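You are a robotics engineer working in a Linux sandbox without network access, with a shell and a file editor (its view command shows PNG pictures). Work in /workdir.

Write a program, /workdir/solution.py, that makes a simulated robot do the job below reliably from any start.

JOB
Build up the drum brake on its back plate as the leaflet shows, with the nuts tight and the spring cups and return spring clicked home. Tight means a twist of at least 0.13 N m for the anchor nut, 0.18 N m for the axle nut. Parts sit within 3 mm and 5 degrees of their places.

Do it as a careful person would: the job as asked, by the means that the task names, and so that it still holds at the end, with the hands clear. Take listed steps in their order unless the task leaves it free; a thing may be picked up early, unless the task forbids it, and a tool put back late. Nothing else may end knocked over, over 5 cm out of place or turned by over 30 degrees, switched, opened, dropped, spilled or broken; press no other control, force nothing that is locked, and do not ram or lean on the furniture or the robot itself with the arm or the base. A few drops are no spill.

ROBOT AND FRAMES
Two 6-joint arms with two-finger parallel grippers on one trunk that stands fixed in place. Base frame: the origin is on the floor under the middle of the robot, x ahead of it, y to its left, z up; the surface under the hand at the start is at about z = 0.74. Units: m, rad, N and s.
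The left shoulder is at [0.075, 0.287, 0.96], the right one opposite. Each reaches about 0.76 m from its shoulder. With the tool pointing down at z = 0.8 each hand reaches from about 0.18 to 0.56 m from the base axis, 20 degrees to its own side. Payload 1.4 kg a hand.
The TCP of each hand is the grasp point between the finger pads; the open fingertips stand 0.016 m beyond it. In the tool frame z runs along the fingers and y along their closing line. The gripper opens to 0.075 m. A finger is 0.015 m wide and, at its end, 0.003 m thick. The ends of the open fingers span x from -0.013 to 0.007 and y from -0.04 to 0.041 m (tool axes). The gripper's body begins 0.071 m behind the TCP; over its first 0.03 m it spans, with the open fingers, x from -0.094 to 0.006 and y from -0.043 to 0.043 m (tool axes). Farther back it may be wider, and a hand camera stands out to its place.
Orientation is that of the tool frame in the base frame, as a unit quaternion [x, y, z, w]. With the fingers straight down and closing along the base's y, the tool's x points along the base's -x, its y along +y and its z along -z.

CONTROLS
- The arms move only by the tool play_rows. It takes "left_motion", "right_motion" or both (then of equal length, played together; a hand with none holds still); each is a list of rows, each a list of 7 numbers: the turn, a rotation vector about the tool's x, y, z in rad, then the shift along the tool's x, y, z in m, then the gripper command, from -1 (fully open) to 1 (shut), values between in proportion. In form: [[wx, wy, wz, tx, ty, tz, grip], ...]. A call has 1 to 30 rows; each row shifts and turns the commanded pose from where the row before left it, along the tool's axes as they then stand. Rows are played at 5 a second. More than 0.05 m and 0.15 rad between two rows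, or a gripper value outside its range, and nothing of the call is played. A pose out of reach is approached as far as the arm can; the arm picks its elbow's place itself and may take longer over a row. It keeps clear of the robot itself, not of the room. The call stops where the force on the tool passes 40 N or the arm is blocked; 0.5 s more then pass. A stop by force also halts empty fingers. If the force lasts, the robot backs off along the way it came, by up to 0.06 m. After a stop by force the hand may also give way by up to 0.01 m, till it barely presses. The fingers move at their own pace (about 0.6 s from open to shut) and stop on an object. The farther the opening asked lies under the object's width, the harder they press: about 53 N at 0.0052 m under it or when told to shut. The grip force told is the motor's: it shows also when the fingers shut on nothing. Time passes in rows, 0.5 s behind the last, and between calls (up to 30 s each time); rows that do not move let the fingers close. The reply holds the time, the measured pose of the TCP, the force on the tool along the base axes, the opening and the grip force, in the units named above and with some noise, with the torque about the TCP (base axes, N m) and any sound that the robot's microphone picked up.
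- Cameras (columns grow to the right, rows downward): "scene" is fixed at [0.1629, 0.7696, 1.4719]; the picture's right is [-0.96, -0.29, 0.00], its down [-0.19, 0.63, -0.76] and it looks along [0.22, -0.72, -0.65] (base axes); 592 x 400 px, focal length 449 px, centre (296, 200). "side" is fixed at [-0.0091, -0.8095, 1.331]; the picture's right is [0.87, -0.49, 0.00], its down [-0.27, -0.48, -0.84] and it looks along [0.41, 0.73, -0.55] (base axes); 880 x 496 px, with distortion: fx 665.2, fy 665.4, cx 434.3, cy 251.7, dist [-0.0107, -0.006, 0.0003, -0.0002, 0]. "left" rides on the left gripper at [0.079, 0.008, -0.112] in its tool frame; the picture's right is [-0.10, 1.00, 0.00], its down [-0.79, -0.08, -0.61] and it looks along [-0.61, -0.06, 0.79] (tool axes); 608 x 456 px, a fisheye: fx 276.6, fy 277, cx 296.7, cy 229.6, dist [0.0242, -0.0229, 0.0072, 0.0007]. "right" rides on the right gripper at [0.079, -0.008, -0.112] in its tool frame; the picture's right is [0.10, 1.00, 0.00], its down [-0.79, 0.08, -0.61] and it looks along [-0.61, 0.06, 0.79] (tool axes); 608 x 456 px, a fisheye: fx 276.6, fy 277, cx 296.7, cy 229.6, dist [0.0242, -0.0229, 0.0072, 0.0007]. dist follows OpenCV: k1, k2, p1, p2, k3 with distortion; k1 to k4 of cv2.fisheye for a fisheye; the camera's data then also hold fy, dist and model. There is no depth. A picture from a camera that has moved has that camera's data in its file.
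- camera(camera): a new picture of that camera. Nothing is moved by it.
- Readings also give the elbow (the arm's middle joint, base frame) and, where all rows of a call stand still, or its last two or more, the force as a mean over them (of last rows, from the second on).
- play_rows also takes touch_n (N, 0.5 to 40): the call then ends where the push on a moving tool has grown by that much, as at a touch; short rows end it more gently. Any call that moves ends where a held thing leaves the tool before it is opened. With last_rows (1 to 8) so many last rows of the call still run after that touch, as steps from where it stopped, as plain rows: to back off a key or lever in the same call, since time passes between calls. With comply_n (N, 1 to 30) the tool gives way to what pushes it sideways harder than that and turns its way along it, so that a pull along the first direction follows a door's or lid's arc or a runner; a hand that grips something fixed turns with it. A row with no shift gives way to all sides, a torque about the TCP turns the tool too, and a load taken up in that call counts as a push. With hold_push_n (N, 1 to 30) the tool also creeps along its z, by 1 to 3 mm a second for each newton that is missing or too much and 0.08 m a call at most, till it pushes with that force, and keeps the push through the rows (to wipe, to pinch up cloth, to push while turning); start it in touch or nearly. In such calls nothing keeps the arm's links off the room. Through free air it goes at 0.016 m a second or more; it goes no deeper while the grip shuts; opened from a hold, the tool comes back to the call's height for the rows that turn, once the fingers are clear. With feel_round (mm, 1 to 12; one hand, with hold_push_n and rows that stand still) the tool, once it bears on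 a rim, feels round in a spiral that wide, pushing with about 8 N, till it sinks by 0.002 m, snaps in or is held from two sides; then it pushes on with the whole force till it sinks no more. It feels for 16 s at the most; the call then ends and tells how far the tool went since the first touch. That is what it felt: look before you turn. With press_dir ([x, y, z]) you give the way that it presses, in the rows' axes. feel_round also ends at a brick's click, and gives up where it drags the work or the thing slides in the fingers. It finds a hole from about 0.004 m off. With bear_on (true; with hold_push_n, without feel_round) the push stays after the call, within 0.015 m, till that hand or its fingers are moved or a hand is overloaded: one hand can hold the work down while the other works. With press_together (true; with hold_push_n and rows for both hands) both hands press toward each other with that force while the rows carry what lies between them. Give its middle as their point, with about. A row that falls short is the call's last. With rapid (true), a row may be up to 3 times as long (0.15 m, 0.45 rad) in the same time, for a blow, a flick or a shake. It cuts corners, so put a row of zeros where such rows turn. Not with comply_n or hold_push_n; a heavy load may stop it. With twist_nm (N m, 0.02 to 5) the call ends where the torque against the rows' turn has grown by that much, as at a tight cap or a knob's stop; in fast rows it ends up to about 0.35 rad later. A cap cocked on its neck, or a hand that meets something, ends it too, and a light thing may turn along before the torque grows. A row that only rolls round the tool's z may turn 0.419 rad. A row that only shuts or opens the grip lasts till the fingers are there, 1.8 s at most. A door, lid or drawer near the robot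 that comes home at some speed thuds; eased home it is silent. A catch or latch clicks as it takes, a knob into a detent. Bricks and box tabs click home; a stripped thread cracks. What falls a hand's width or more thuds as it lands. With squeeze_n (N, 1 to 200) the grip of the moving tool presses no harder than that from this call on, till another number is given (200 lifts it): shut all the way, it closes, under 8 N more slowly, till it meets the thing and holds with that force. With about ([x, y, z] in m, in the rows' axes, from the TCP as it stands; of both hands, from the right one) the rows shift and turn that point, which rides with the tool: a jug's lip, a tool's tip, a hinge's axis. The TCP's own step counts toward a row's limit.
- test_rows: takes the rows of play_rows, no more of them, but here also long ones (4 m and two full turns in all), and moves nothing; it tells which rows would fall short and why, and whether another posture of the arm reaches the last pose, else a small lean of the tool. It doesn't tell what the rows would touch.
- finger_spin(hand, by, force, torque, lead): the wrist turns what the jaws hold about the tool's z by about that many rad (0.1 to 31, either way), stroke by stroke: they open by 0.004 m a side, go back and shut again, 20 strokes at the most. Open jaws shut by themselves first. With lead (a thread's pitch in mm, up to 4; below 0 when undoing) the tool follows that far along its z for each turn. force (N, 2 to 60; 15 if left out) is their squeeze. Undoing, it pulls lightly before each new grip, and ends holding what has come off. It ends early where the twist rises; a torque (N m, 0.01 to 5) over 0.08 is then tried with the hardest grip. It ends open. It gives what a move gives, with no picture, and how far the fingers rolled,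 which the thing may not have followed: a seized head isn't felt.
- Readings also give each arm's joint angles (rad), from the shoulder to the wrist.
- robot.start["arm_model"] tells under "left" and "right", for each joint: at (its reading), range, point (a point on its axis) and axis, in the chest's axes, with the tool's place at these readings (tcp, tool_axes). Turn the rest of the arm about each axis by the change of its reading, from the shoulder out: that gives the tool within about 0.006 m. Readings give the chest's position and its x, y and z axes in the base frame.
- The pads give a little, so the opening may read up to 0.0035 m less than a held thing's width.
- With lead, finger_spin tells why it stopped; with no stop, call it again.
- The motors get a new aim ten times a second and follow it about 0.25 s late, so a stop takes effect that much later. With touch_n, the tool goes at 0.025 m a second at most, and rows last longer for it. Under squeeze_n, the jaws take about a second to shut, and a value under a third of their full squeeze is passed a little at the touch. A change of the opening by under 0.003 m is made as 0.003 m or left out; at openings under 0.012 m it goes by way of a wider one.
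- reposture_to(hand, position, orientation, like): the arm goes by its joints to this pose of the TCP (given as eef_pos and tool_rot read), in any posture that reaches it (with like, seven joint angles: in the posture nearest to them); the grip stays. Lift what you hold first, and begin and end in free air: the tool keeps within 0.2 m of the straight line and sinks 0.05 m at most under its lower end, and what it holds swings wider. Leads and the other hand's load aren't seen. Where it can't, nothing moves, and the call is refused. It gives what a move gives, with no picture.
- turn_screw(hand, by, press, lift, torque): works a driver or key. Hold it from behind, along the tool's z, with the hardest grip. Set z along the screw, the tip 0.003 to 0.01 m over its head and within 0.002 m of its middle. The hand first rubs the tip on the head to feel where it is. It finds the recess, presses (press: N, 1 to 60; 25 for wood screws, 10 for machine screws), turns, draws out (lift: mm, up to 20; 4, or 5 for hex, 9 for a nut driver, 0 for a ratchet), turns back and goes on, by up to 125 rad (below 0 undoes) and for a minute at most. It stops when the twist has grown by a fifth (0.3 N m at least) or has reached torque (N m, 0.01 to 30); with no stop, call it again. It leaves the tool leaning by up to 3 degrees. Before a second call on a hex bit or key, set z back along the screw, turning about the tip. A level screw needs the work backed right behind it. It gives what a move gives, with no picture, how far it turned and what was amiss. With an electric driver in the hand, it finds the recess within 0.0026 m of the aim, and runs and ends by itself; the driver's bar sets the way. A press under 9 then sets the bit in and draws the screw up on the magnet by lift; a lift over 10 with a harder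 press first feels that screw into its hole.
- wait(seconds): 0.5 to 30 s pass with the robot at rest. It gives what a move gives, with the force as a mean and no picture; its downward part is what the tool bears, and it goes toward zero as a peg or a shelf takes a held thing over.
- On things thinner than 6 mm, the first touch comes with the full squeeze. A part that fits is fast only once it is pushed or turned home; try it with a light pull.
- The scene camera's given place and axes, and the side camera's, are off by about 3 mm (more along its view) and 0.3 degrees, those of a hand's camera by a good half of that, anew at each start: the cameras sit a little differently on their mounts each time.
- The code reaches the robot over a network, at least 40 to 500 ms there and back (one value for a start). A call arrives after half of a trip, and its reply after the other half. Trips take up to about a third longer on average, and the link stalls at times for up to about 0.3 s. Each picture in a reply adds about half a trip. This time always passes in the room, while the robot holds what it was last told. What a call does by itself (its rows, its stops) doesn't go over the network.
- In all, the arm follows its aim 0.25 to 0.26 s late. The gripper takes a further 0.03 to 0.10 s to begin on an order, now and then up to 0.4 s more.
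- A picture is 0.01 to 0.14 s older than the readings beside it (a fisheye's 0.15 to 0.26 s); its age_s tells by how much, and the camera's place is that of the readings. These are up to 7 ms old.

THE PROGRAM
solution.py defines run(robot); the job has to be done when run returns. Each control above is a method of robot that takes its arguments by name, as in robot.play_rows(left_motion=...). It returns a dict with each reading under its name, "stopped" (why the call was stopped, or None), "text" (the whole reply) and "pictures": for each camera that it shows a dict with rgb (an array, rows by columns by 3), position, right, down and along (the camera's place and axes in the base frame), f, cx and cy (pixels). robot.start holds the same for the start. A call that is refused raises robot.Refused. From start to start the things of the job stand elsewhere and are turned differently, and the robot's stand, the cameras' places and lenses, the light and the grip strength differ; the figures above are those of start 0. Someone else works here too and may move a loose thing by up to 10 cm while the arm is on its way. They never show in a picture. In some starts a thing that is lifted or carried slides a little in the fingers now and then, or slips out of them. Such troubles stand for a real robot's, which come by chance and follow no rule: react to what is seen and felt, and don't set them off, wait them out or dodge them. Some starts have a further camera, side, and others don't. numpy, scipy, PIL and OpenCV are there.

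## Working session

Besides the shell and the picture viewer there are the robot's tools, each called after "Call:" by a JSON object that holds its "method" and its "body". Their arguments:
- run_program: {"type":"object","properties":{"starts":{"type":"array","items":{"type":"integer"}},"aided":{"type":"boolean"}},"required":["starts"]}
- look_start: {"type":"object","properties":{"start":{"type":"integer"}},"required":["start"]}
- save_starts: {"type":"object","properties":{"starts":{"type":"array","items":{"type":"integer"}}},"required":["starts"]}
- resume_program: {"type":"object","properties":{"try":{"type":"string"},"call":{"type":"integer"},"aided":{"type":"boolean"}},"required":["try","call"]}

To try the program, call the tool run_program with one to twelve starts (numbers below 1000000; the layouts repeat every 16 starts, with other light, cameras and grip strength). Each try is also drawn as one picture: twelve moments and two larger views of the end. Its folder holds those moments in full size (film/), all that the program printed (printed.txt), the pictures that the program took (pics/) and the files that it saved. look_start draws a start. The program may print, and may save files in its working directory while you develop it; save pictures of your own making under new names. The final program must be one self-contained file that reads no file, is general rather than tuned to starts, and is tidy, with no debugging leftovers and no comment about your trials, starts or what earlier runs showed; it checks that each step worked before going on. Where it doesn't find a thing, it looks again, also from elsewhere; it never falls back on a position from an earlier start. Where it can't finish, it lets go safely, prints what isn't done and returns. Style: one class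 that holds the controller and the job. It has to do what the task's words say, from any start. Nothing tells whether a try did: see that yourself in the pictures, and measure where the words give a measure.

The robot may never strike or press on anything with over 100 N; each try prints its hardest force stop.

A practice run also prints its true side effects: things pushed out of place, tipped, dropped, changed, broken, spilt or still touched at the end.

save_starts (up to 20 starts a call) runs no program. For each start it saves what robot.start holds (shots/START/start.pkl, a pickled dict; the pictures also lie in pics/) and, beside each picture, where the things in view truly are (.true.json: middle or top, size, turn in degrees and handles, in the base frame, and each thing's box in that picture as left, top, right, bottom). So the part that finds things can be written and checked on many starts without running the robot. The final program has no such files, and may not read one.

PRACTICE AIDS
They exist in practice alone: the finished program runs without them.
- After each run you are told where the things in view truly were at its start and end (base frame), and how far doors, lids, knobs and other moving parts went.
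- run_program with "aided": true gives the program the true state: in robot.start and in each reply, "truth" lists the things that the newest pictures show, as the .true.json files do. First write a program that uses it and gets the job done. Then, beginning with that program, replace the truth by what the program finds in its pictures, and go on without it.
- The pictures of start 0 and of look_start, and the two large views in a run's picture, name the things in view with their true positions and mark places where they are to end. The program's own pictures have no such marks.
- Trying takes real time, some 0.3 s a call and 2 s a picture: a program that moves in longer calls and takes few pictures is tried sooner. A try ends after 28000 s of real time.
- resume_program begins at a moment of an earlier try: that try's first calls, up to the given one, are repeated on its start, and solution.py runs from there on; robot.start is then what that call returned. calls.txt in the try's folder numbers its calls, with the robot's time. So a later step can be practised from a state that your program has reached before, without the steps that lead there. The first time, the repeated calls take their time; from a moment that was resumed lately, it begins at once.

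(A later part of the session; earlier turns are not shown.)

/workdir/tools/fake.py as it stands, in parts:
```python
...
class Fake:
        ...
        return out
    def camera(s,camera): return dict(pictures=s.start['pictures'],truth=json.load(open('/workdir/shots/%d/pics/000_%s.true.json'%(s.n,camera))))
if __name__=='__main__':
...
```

```bash
cd /workdir && cat src/65_stock.py src/70_plan.py
```

```text
    # ------------------------------------------------------------------ keeping stock

    def lacking(self):
        """The kinds of which not all are mounted yet."""
        return [kind for kind, traits in KINDS.items() if sum(part.kind == kind for part in self.mounted) < traits.count]

    def take_stock(self, views):
        """Lists the loose parts that views of the whole table show."""
        self.loose, maps = [], self.edge_maps(views)
        fits = [fit for kind in LARGE if kind in self.lacking()
                for fit in (self.find_return_spring(views) if kind == "return spring" else self.find_large(kind, views, maps))]
        for fit in sorted(fits, key=lambda fit: -fit.score):
            taken = any(fit.kind == part.kind or self.overlap(fit, part) for part in self.loose)
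            if fit.score > (0.06 if fit.kind == "return spring" else 0.2) and not taken:
                fit.odds = {fit.kind: fit.score}
                self.loose.append(fit)
        self.add_small(views, self.blobs(views, self.obstacles())[:32])
        for part in self.loose:  #dev
            self.note("stock", part.kind, self.middle(part), np.arccos(min(1, part.pose[2, 2])) / DEG, {k: round(float(v), 2) for k, v in part.odds.items()})  #dev

    def overlap(self, body, other):
        """Whether two fits claim the same room."""
        points = self.carry(body.pose, body.shape.balls[::3, :3])
        return np.mean(self.distance([other], points) < 3 * MM) > 0.35

    def add_small(self, views, blobs):
        """Adds what lies at each blob to the loose parts, with the odds of its being each kind."""
        for _, spot in blobs:
            rivals = self.find_small(views, spot, self.small_kinds()) if self.distance(self.loose, spot[None])[0] > 5 * MM else []
            for rival in rivals:
                rival.score -= np.clip(abs(self.lowest(rival) - self.lowest(self.grounded(rival))) / MM - 5, 0, 10) * 0.02
            if rivals:
                best = max(rivals, key=lambda rival: rival.score)
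                best.odds = {rival.kind: rival.score for rival in sorted(rivals, key=lambda rival: rival.score)}
                if best.score > 0.08 and not any(self.overlap(best, part) for part in self.loose):
                    self.loose.append(best)
            if sum(view.fields is not None for view in views) > 8:
                self.forget_fields(views)

    def approach(self, hand, body, side):
        """Brings the hand's camera close to a body, from one side of the line from the shoulder; tells whether it could."""
        point, size = self.middle(body), np.linalg.norm(body.shape.high - body.shape.low)
        turns, tilts, backs, depths = (grid.ravel() for grid in np.meshgrid(
            np.arange(-10, 61, 10) * DEG, np.arange(0, 46, 5) * DEG, (0.02, 0.04), np.array([0.04, 0.06, 0.09]) + 0.25 * size))
        axes = self.tool_turn(np.arctan2(*(point - hand.shoulder)[1::-1]) + side * turns, tilts)
        poses = self.frames(point - np.einsum("nij,nj->ni", axes, np.c_[backs + 0.1 * size, 0 * backs, depths]), axes)
        eyes, bodies = poses[:, :3] @ hand.mount[:, 3], self.obstacles()
        costs = sum(self.strain(hand, self.frame(-UP * sag) @ poses, hand.opening, [*bodies, body]) for sag in (0, 0.012))
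        costs += np.linalg.norm(eyes - point, axis=1) * 12 + np.abs(turns - 40 * DEG)
        points = self.carry(body.pose, body.shape.balls[::9, :3]) + UP * 3 * MM
        usable = np.argsort(costs)[:min(np.isfinite(costs).sum(), 150)]
        for index in usable:
            costs[index] += 4 * self.hidden(self.obstacles(body), points, eyes[index]).mean()
        if len(usable):
            self.travel(hand, poses[min(usable, key=costs.__getitem__)], exact=False)
        return len(usable) > 0

    def inspect(self, part):
        """Takes a close look at a listed part from two sides, and lists instead what is there."""
        hand = min(self.hands, key=lambda hand: np.linalg.norm(hand.shoulder - self.middle(part)))
        self.park(self.other(hand))
        self.tag = "inspect " + part.kind  #dev
        self.open_to(hand, FULL_OPENING)
        return self.examine(part, [self.look(hand) for side in SIDES if self.approach(hand, part, side)])

    def examine(self, part, views):
        """Replaces a listed part by what close views show at its place."""
        point = self.middle(part)
        self.loose = [other for other in self.loose if other is not part and (
            other.seen or other.kind in LARGE or np.linalg.norm(self.middle(other) - point) > 0.02)]
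        if not views:
            return []
        rivals = self.large_rivals(part, views) if part.kind in LARGE else []
        if part.kind == "camshaft" or not any(rival.score > 0.25 for rival in rivals):
            near = [(np.linalg.norm(spot - point) * 10 - odd, spot) for odd, spot in self.blobs(views, self.obstacles())
                    if np.linalg.norm((spot - point)[:2]) < 0.035]
            rivals += self.small_rivals(part, views, min(near, key=lambda entry: entry[0], default=(0, point))[1])
        rivals.sort(key=lambda rival: -rival.score)
        found = [rival for rival in rivals[:1] if rival.score > 0.22]
        for other in found:
            other.seen, other.odds = True, {other.kind: 1.0}
            other.rivals = " ".join("%s/%.0f:%.2f" % (r.kind, np.arccos(np.clip(r.pose[2, 2], -1, 1)) / DEG, r.score) for r in rivals[1:4])  #dev
            self.note("inspected", other.kind, self.middle(other), np.arccos(min(1, other.pose[2, 2])) / DEG, other.score, other.rivals)  #dev
        self.loose += found
        self.forget_fields(views)
        return found

    def grounded(self, body):
        """The body, set down on what is under it; flat parts may lie on the boards' stands."""
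        points, flat = self.middle(body)[None], body.kind in ("link", "washer")
        if flat or "shoe" in body.kind:
            points = self.carry(body.pose, body.shape.balls[::3, :3]) * 0.85 + points * 0.15
        floor = np.percentile(self.floor_under(points, [self.plate, *self.boards, *self.mounted], flat), 88)
        return self.body(body.kind, self.frame(UP * (floor - self.lowest(body))) @ body.pose)

    def fit_apart(self, body, views, tilt, rise=1.3 * MM):
        """A body fitted to each view by itself, at the mean of the fits; it scores less where they disagree."""
        fits, others = [], self.obstacles()
        yaw = 0.15 if KINDS[body.kind].order or abs(body.pose[2, 2]) < 0.99 else 0
        for view in views:
            fits.append(self.body(body.kind, (fits[-1] if fits else body).pose.copy()))
            self.snap(fits[-1], view, 0.006)
            self.refine(fits[-1], [view], 3 * MM, rise, tilt, yaw, (3, 2, 1.2, 0.8), others)
            fits[-1].score += self.colour_match(fits[-1], view)
        middles, weights = np.array([self.middle(fit) for fit in fits]), [max(fit.score, 0.05) ** 2 for fit in fits]
        turn = Rotation.from_matrix([fit.pose[:3, :3] for fit in fits]).mean(weights).as_matrix()
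        mean = self.body(body.kind, self.frame(middles.mean(0) - turn @ body.shape.centre, turn))
        mean.score = np.mean([fit.score for fit in fits]) - 0.02 * max(np.linalg.norm(np.ptp(middles, axis=0)) / MM - 3.5, 0)
        return mean

    def large_rivals(self, part, views):
        """Close fits of a large part and of what it may have been mistaken for, lying level or as it was seen."""
        if part.kind == "return spring":
            return self.find_return_spring(views)[:1]
        trials, rivals = [part], []
        if "shoe" in part.kind:
            trials.append(self.body("left shoe" if part.kind == "right shoe" else "right shoe", part.pose @ self.frame(turn=(0, 0, np.pi))))
        for trial in trials:
            level = self.grounded(self.settled(trial, self.resting(trial.kind, trial.pose[:3, :3])[0]))
            rivals += [self.fit_apart(level, views, 0), self.fit_apart(trial, views, 0.05, 3 * MM)]
            rivals[-1].score -= 0.05
        return rivals

    def small_rivals(self, part, views, spot):
        """Close fits of the small parts that may lie at a spot, at rest or else leaning on something."""
        colours = {self.colour_near(view, spot) for view in views}
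        kinds = [kind for kind in self.small_kinds() if KINDS[kind].colour in colours]
        rivals = []
        for tilts in (None, (25, 55, 125, 155)):
            if not any(rival.score > 0.36 for rival in rivals):
                for order in (views, views[::-1])[:len(views)]:
                    for guess in self.guesses(order[0], spot, kinds, tilts):
                        rivals.append(self.fit_apart(guess, order, 0.25, 3 * MM) if tilts else self.fit_apart(guess, order, 0))
                        rivals[-1].score -= 0.06 * bool(tilts)
        return rivals

    def small_kinds(self):
        return [kind for kind in self.lacking() if kind not in LARGE or kind == "camshaft"]

    def fetch(self, place, shunned):
        """Finds a loose part for a place and makes sure of it from close by; looks over the table again if need be."""
        kind = place.kind
        for patience, side in ((5, 1), (5, -1), (8, 0)):
            for _ in range(patience):
                likely = [part for part in self.loose if kind in part.odds and not any(part is other for other in shunned)]
                if not likely:
                    break
                part = max(likely, key=lambda part: part.odds[kind] + 0.2 * (part.kind == kind)
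                           - 0.3 * np.linalg.norm(self.middle(part) - place.pose[:3, 3]) + 0.2 * abs(part.pose[2, 2]))
                for found in [part] if part.seen else self.inspect(part):
                    if found.kind == kind:
                        return found
            if side:
                self.take_stock(self.resurvey(side))
        return None

    def resurvey(self, side):
        """New pictures of the table, from lower down and from one side."""
        self.tag = "resurvey"  #dev
        views = []
        for hand in self.hands:
            self.park(self.other(hand))
            self.open_to(hand, 0.0)
            for x, out in PATCHES:
                patch = self.body("patch", self.plate.pose @ self.frame((x, -hand.side * out, 0)))
                views += [self.look(hand)] if self.approach(hand, patch, side) else []
        self.anchor(views)
        return views

    # ------------------------------------------------------------------ planning grips

    def strain(self, hand, poses, opening, bodies, load=None):
        """How near each tool pose comes to the joints' limits and to other things; infinite where it can't be taken."""
        joints = self.solve(hand, poses)
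        slack = (self.slack(joints) - 0.04) / 0.25
        strain, reached = np.full(len(poses), np.inf), slack > 0
        if reached.any():
            room, fingers = self.gaps(hand, joints[reached], opening, bodies, load, 0.014, alone=True)
            shares = np.array([slack[reached], room[:, fingers].min(1) / 0.005, (room[:, ~fingers].min(1) - 0.0015) / 0.01])
            lean = self.tilt(poses[reached])
            total = (np.maximum(1 - shares, 0) ** 2).sum(0) + 0.5 * (lean - 10 * DEG) ** 2 + 0.04 * joints[reached, 5] ** 2
            total += 2 * poses[reached, 2, 1] ** 2
            strain[reached] = np.where(shares.min(0) > 0, total, np.inf)
        return strain

    def pinch_poses(self, part, point, direction, width, along):
        """The tool poses that pinch a part at a point, closing nearly level, at every tilt."""
        point, direction = self.carry(part.pose, np.multiply(point, MM)), part.pose[:3, :3] @ direction
        if along:
            closings = [direction] if abs(direction[2]) < 0.3 else []
        elif abs(direction[2]) > 0.99:
            closings = self.spin(2, np.arange(0, np.pi, 15 * DEG))[:, :, 0]
        else:
            level = np.cross(direction, UP) / np.linalg.norm(direction[:2])
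            leans = np.arange(-36, 37, 12) * DEG if part.kind == "return spring" else [0]
            closings = [level * np.cos(lean) + np.cross(direction, level) * np.sin(lean) for lean in leans]
        turns = [np.zeros((0, 3, 3))]
        for closing in (*closings, *np.negative(closings)):
            down = (closing * closing[2] - UP) / np.linalg.norm(closing[:2])
            turns.append(np.c_[np.cross(closing, down), closing, down] @ self.spin(1, -TILTS))
        turns = np.concatenate(turns)
        poses = self.frames(point - turns @ PAD, turns)
        floor = self.floor_under(point[None], [self.plate, *self.boards])[0]
        poses[:, 2, 3] += np.clip(floor + 1.5 * MM - self.tip_height(poses), 0, 5 * MM)
        fingers = self.finger_balls((width + 3) * MM)
        centres = fingers[:, :3] @ np.swapaxes(turns, 1, 2) + poses[:, None, :3, 3]
        return poses[(self.distance([part], centres, 0.015) - fingers[:, 3]).min(1, initial=1) > 0]

    def tip_height(self, poses):
        """How high the lowest point of the fingers is."""
        tips = self.finger_balls(0)[:20]
        return (poses[:, 2, :3] @ tips[:, :3].T - tips[:, 3]).min(1) + poses[:, 2, 3]

    def pinch_strains(self, hand, poses, width, bodies):
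        """For each pose, the least strain with which the fingers close on a width, and the opening that goes with it."""
        spares = np.array([18, 12, 7]) * MM
        strains = np.tile(self.strain(hand, poses, width, bodies), (3, 1))
        strains[:, self.slack(self.solve(hand, self.frame(UP * 0.03) @ poses)) < 0.02] = np.inf
        free = np.isfinite(strains[0])
        for row, spare, toll in zip(strains, spares, (0, 0.25, 0.8)):
            row[free] = np.maximum(row[free], self.strain(hand, poses[free], width + spare, bodies)) + toll
        return strains.min(0), width + spares[strains.argmin(0)]

    def headroom(self, part, point, flat):
        """How high the fingertips may stay and still grip a part: under its top, or under the axis of one that could roll out."""
        if part.kind == "return spring" or abs(part.pose[2, 2]) < 0.7 and not flat:
            return self.carry(part.pose, np.multiply(point, MM))[2] - 3.5 * MM
        return self.carry(part.pose, part.shape.balls[:, :3])[:, 2].max() - 4 * MM

    def picks(self, part, nudges=NUDGES[:1]):
        """The ways in which either hand can take a part, the easiest first; ways already tried count as harder."""
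        picks, others = [], self.obstacles(part)
        for (point, direction, width, along), hand in product(PINCHES[part.kind], self.hands):
            plain, best = self.pinch_poses(part, point, direction, width, along), {}
            room = np.maximum(self.headroom(part, point, along and direction[2]) - self.tip_height(plain), 0.1 * MM) / MM
            for ahead, up in nudges:
                tolls = (ahead / 6) ** 2 + 0.05 * up + 1.2 * (up / room) ** 2
                worth = [k for k in np.flatnonzero(up <= room) if k not in best or best[k].strain > tolls[k] + 0.9]
                poses = plain[worth]
                poses[:, :3, 3] += (np.cross(poses[:, :3, 1], UP) * ahead + UP * up) * MM
                for k, pose, strain, opening in zip(worth, poses, *self.pinch_strains(hand, poses, width * MM, others)):
                    if strain + tolls[k] < (best[k].strain if k in best else np.inf):
                        best[k] = Record(hand=hand, pose=pose, grip=self.inverse(pose) @ part.pose, width=width * MM,
                                         opening=opening, strain=strain + tolls[k])
            picks += best.values()
        for pick, pose in product(picks, self.spent):
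            pick.strain += np.exp(-(((pose - pick.pose) * [1, 1, 1, 15]) ** 2).sum() / 0.3)
        return sorted(picks, key=lambda pick: pick.strain)

    def likenesses(self, kind):
        """The moves of a part onto itself."""
        traits = KINDS[kind]
        order = 24 if traits.order in (0, 6) else traits.order
        moves = self.frames(np.zeros(3), self.spin(2, np.arange(order) * 2 * np.pi / order))
        flip = self.frame(2 * self.shapes[kind].centre[2] * UP, (np.pi, 0, 0))
        return np.concatenate([moves, moves @ flip]) if traits.reversible else moves

    def best_mount(self, hand, grip, width, place, bodies):
        """The easiest way to bring a held part to its place: strain, the part's pose, and the height at which to let go."""
        seats = place.pose @ self.likenesses(place.kind)
        poses = seats @ self.inverse(grip)
        usable = self.slack(self.solve(hand, self.frame(UP * (place.levels[0] + 0.012)) @ poses)) > 0.02
        best = np.inf, None, 0.0
        for drop in place.drops if usable.any() else ():
            toll = (drop - place.drops[0]) * 60
            if toll < best[0]:
                strains = self.strain(hand, self.frame(UP * drop) @ poses[usable], width + 4 * MM, bodies) + toll
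                best = min(best, (strains.min(), seats[usable][strains.argmin()], drop), key=lambda entry: entry[0])
        return best

    def direct_pick(self, part, picks, place, least):
        """The pick from which a part goes straight to its place with the least strain, if there is one under that."""
        best, tried, bodies = None, {}, self.obstacles(part)
        for pick in picks:
            if pick.strain < least:
                alike = pick.grip[:3, 2] if KINDS[part.kind].order in (0, 6) else pick.grip[:3, :3].ravel()
                key = (pick.hand.name, pick.width, *np.round(alike, 2), *np.round(pick.grip[:3, 3], 3))
                if key not in tried:
                    tried[key] = self.best_mount(pick.hand, pick.grip, pick.width, place, bodies)[0]
                if pick.strain + tried[key] < least:
                    best, least = pick, pick.strain + tried[key]
        self.least = least  #dev
        return best

    def berths(self, part, turn, bodies):
        """The poses, of a part so turned and then at any yaw, in which it has room and level ground to itself."""
        x, y = np.meshgrid(np.arange(-0.15, 0.141, 0.02), np.arange(-0.38, 0.381, 0.02))
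        spots = self.carry(self.plate.pose, np.c_[x.ravel(), y.ravel(), np.zeros(x.size)])
        spots[:, 2] = self.floor_under(spots, [self.plate, *self.boards])
        spots = spots[(spots[:, 2] < self.plate.pose[2, 3] - 0.02) & (self.distance(bodies, spots + UP * 11 * MM) > 9 * MM)]
        laid = self.laid(part.kind, turn, np.zeros(2), 0)
        outline = self.carry(laid.pose, laid.shape.balls[::len(laid.shape.balls) // 40, :3]) * [1, 1, 0]
        if "shoe" not in part.kind:
            outline = np.vstack([outline, np.c_[self.arc(22)[::9] * MM, np.zeros(13)]])
        moves = self.frames(spots[:, None], self.spin(2, np.arange(0, 360, 15) * DEG)).reshape(-1, 4, 4)
        points = outline @ np.swapaxes(moves[:, :3, :3], 1, 2) + moves[:, None, :3, 3]
        level = np.abs(self.floor_under(points, [self.plate, *self.boards]) - points[..., 2]).max(1) < 2 * MM
        roomy = self.distance(bodies, points[level] + UP * 11 * MM, 0.01).min(1, initial=1) > 9 * MM
        return moves[level][roomy] @ laid.pose

    def resting(self, kind, turn):
        """The tilt into which a part drops from a turn on level ground, and the angle that it drops through."""
        traits = KINDS[kind]
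        tilt = np.arccos(np.clip(abs(turn[2, 2]) if traits.reversible else turn[2, 2], -1, 1)) / DEG
        rest = min(traits.rests, key=lambda rest: abs(rest - tilt))
        askew = np.arcsin(min(abs(turn[2, 1]), 1)) / DEG if traits.order in (1, 2) else 0
        return rest, max(abs(rest - tilt) * (3 if kind == "camshaft" and rest == 0 else 1), askew)

    def set_downs(self, part, picks, place):
        """Ways to pick a part and put it down nearer upright, or handier for mounting; the most promising first."""
        bodies, options, order = self.obstacles(part), {}, KINDS[part.kind].order
        for pick in picks:
            for tilt in TILTS if abs(pick.pose[2, 1]) < 0.1 else ():
                rest, fall = self.resting(part.kind, self.tool_turn(0, tilt) @ pick.grip[:3, :3])
                cost = pick.strain + (fall / 12) ** 2 + max(abs(tilt - 5 * DEG) / DEG - 35, 0) / 8
                if fall < 24:
                    options.setdefault((rest, pick.hand.name), []).append((cost, pick, tilt))
        nearest = min(self.hands, key=lambda hand: np.linalg.norm(hand.shoulder - place.pose[:3, 3]))
        for (rest, _), entries in sorted(options.items(), key=lambda item: item[0][0] + min(entry[0] for entry in item[1])):
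            for _, pick, tilt in sorted(entries, key=lambda entry: entry[0])[:3]:
                seats = self.berths(part, self.tool_turn(0, tilt) @ pick.grip[:3, :3], bodies)
                poses = seats @ self.inverse(pick.grip)
                strains = self.strain(pick.hand, self.frame(UP * 2 * MM) @ poses, pick.width + 10 * MM, bodies)
                strains += np.abs(np.linalg.norm(poses[:, :2, 3] - nearest.shoulder[:2], axis=1) - 0.36) * 6
                if order in (1, 2) and rest == 0:
                    strains -= 0.5 * np.cos(order * (self.heading(seats) - self.heading(place.pose)))
                for _ in range(3):
                    if np.isfinite(strains).any():
                        index = strains.argmin()
                        yield pick, seats[index], self.settled(self.body(part.kind, seats[index]), rest)
                        strains[np.abs((poses - poses[index]) * [1, 1, 1, 6]).max((1, 2)) < 0.4] = np.inf

    def settled(self, part, rest):
        """A part after it has dropped into a rest tilt."""
        axis = part.pose[:3, 2] * (np.sign(part.pose[2, 2] + 1e-9) if KINDS[part.kind].reversible else 1)
        hinge = np.cross(UP, axis) / (np.linalg.norm(axis[:2]) + 1e-9)
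        turn = self.frame(turn=hinge * (rest * DEG - np.arccos(np.clip(axis[2], -1, 1))))[:3, :3] @ part.pose[:3, :3]
        return self.laid(part.kind, turn, self.middle(part), self.lowest(part))

    def hangings(self, part, picks):
        """Ways to lay the return spring across its two blocks, where it rolls upright by itself."""
        hung = self.body(part.kind, self.boards[0].pose @ self.frame(np.add(SPRING_BLOCKS, (0, 0, 1.05 - RING_RISE)) * MM))
        rolls = np.arange(-120, 121, 10) * DEG
        rises = (RING_RISE * (1 - np.cos(rolls) + np.abs(np.sin(rolls)))) * MM
        seats = hung.pose @ self.frames(np.c_[-RING_RISE * MM * np.sin(rolls), 0 * rolls, rises], self.spin(1, rolls))
        seats = np.concatenate([seats, seats @ self.frame(turn=(0, 0, np.pi))])
        options = []
        for pick in picks[:60]:
            strains = self.strain(pick.hand, seats @ self.inverse(pick.grip), pick.width + 10 * MM, self.obstacles(part))
            strains += pick.strain + np.tile(rolls, 2) ** 2
            options.append((strains.min(), pick, seats[strains.argmin()]))
        for strain, pick, seat in sorted(options, key=lambda option: option[0])[:1]:
            if np.isfinite(strain):
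                yield pick, seat, hung

    def plan(self, part, picks, place, detours, bearable):
        """The first pick on a way to mount a part, and where to put it down in between (None: nowhere)."""
        pick = self.direct_pick(part, picks, place, bearable)
        if pick or not detours:
            return pick, None
        moves = self.set_downs(part, picks, place)
        if part.kind == "return spring":
            moves = chain(self.hangings(part, picks), (move for move in moves if move[2].pose[2, 2] < 0.9))
        loose = self.loose
        for pick, seat, result in islice(moves, 12 // detours):
            self.loose = [body for body in loose if body is not part]
            onward = self.plan(result, self.picks(result), place, detours - 1, bearable - 0.6)[0]
            self.loose = loose
            if onward:
                return pick, seat
        return None, None

    def best_plan(self, part, place):
        """A plan for a part that is easy on the arm, or else any that there is."""
        picks = self.picks(part, NUDGES)
        plans = (self.plan(part, picks, place, *terms) for terms in ((1, 2.6), (1, np.inf), (2, np.inf)))
        return next((plan for plan in plans if plan[0]), (None, None))
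```

```bash
cd /workdir && sed -i "s/def camera(s,camera): return dict(/def camera(s,camera): return dict(text='',/" tools/fake.py && export OMP_NUM_THREADS=1 OPENBLAS_NUM_THREADS=1; (timeout 560 python tools/dry.py 35 > tmp/dry.out 2>&1 & timeout 560 python tools/dry.py 45 > tmp/dry2.out 2>&1 ; wait; cat tmp/dry.out; echo; cat tmp/dry2.out)
```

```text
anchor bush True 63 3; anchor bush True 65 3; cam bush False 928 29; left shoe True 110 3; right shoe True 110 3; camshaft False 993 25; roller False 983 30; roller True 497 18; link True 172 4; anchor nut True 252 5; anchor nut True 501 12; steady spring True 65 3; steady spring True 64 2; cup True 194 7; cup True 93 3; return spring False 900 36; hub True 98 4; washer True 66 3; axle nut True 281 4; 
anchor bush True 63 2; anchor bush True 263 7; cam bush False 1020 30; left shoe False 945 32; right shoe False 937 32; camshaft False 1025 23; roller False 999 22; roller False 970 21; link True 262 6; anchor nut True 337 4; anchor nut True 445 8; steady spring False 958 22; steady spring True 118 2; cup False 144 18; cup False 0 15; return spring False 1135 87; hub False 983 34; washer False 990 28; axle nut False 1062 38; 
```

```bash
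cd /workdir && export OMP_NUM_THREADS=1 OPENBLAS_NUM_THREADS=1; (timeout 100 python tools/dry.py 35 > tmp/dry.out 2>&1); sed -n '/===== 2/,/===== 3/p' tmp/fake/log.txt | grep -v -E " (settle|route) " | head -50 | cut -c1-200
```

```text
50 131 6 ===== 2 cam bush
50 131 8 plan cam bush ('right', 0.0, 15) False
55 146 9 held cam bush [-0.02 -0.01 -0.09 -0.02 -0.08 -0.08] [0.50 1.06 -1.04 0.17 0.03 -0.15]
58 154 9 held cam bush [-0.02 -0.01 -0.09 -0.02 -0.08 -0.08] [0.50 1.06 -1.04 0.17 0.03 -0.15]
58 154 9 offset [-0.00 0.00 12.00]
60 158 9 held cam bush [-0.02 -0.01 -0.09 -0.02 -0.08 -0.08] [0.50 1.06 -1.04 0.17 0.03 -0.15]
60 158 9 offset [-0.00 0.00 6.00]
62 166 9 touched [-7.41 -3.20 -16.00] [-0.8638 -0.5038 0]
63 173 9 swept [-10.15 -4.79 -22.51]
64 175 9 lowered [-15.20 -7.18 -2.02] 6
66 178 9 held cam bush [-0.02 -0.01 -0.09 -0.02 -0.08 -0.08] [0.50 1.06 -1.04 0.17 0.03 -0.15]
68 186 9 touched [-8.45 -1.02 -14.50] [0.5038 -0.8638 0]
69 193 9 swept [-10.15 -4.79 -22.51]
70 195 9 lowered [-15.20 -7.18 -2.02] 6
72 198 10 held cam bush [-0.02 -0.01 -0.09 -0.02 -0.08 -0.08] [0.50 1.06 -1.04 0.17 0.03 -0.15]
74 206 10 pecked [-7.51 -3.55 -16.44]
75 208 10 lowered [-12.56 -5.93 -2.10] 6
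77 212 10 held cam bush [-0.02 -0.01 -0.09 -0.02 -0.08 -0.08] [0.50 1.06 -1.04 0.17 0.03 -0.15]
79 219 10 touched [-7.40 -3.21 -16.18] [-0.8638 -0.5038 0]
80 226 10 swept [-10.10 -4.78 -22.73]
81 228 10 lowered [-11.69 -5.15 -2.13] 6
83 231 10 held cam bush [-0.02 -0.01 -0.09 -0.02 -0.08 -0.08] [0.50 1.06 -1.04 0.17 0.03 -0.15]
85 239 10 touched [-8.48 -1.03 -14.34] [0.5038 -0.8638 0]
86 246 10 swept [-10.18 -4.80 -22.29]
87 248 10 lowered [-18.70 -9.20 -1.91] 6
89 251 10 held cam bush [-0.02 -0.01 -0.09 -0.02 -0.08 -0.08] [0.50 1.06 -1.04 0.17 0.03 -0.15]
91 259 10 touched [-6.17 -5.92 -14.70] [-0.5038 0.8638 0]
92 265 10 swept [-10.15 -4.79 -22.51]
93 267 10 lowered [-15.20 -7.18 -2.02] 6
95 270 11 held cam bush [-0.02 -0.01 -0.09 -0.02 -0.08 -0.08] [0.50 1.06 -1.04 0.17 0.03 -0.15]
97 279 11 pecked [-7.50 -3.58 -16.44]
98 281 11 lowered [-13.65 -4.08 -2.09] 6
100 284 11 held cam bush [-0.02 -0.01 -0.09 -0.02 -0.08 -0.08] [0.50 1.06 -1.04 0.17 0.03 -0.15]
102 293 11 pecked [-7.53 -3.52 -16.45]
103 295 11 lowered [-11.47 -7.78 -2.10] 6
105 298 11 held cam bush [-0.02 -0.01 -0.09 -0.02 -0.08 -0.08] [0.50 1.06 -1.04 0.17 0.03 -0.15]
105 298 11 PUT False
107 305 12 held cam bush [-0.02 -0.01 -0.09 -0.02 -0.08 -0.08] [0.50 1.06 -1.04 0.17 0.03 -0.15]
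112 317 14 plan cam bush ('right', 0.0, 15) False
117 330 14 held cam bush [-0.02 -0.01 -0.09 -0.02 -0.08 -0.08] [0.49 1.06 -1.04 0.17 0.03 -0.15]
119 337 15 held cam bush [-0.02 -0.01 -0.09 -0.02 -0.08 -0.08] [0.49 1.06 -1.04 0.17 0.03 -0.15]
119 337 15 offset [-0.00 -0.00 12.00]
121 341 15 held cam bush [-0.02 -0.01 -0.09 -0.02 -0.08 -0.08] [0.49 1.06 -1.04 0.17 0.03 -0.15]
121 341 15 offset [-0.00 -0.00 6.00]
123 349 15 touched [-7.41 -3.20 -16.00] [-0.8638 -0.5038 0]
124 356 15 swept [-10.15 -4.79 -22.51]
125 358 15 lowered [-15.20 -7.18 -2.02] 6
127 361 15 held cam bush [-0.02 -0.01 -0.09 -0.02 -0.08 -0.08] [0.49 1.06 -1.04 0.17 0.03 -0.15]
129 369 15 touched [-8.45 -1.02 -14.50] [0.5038 -0.8638 0]
130 376 15 swept [-10.15 -4.79 -22.51]
```

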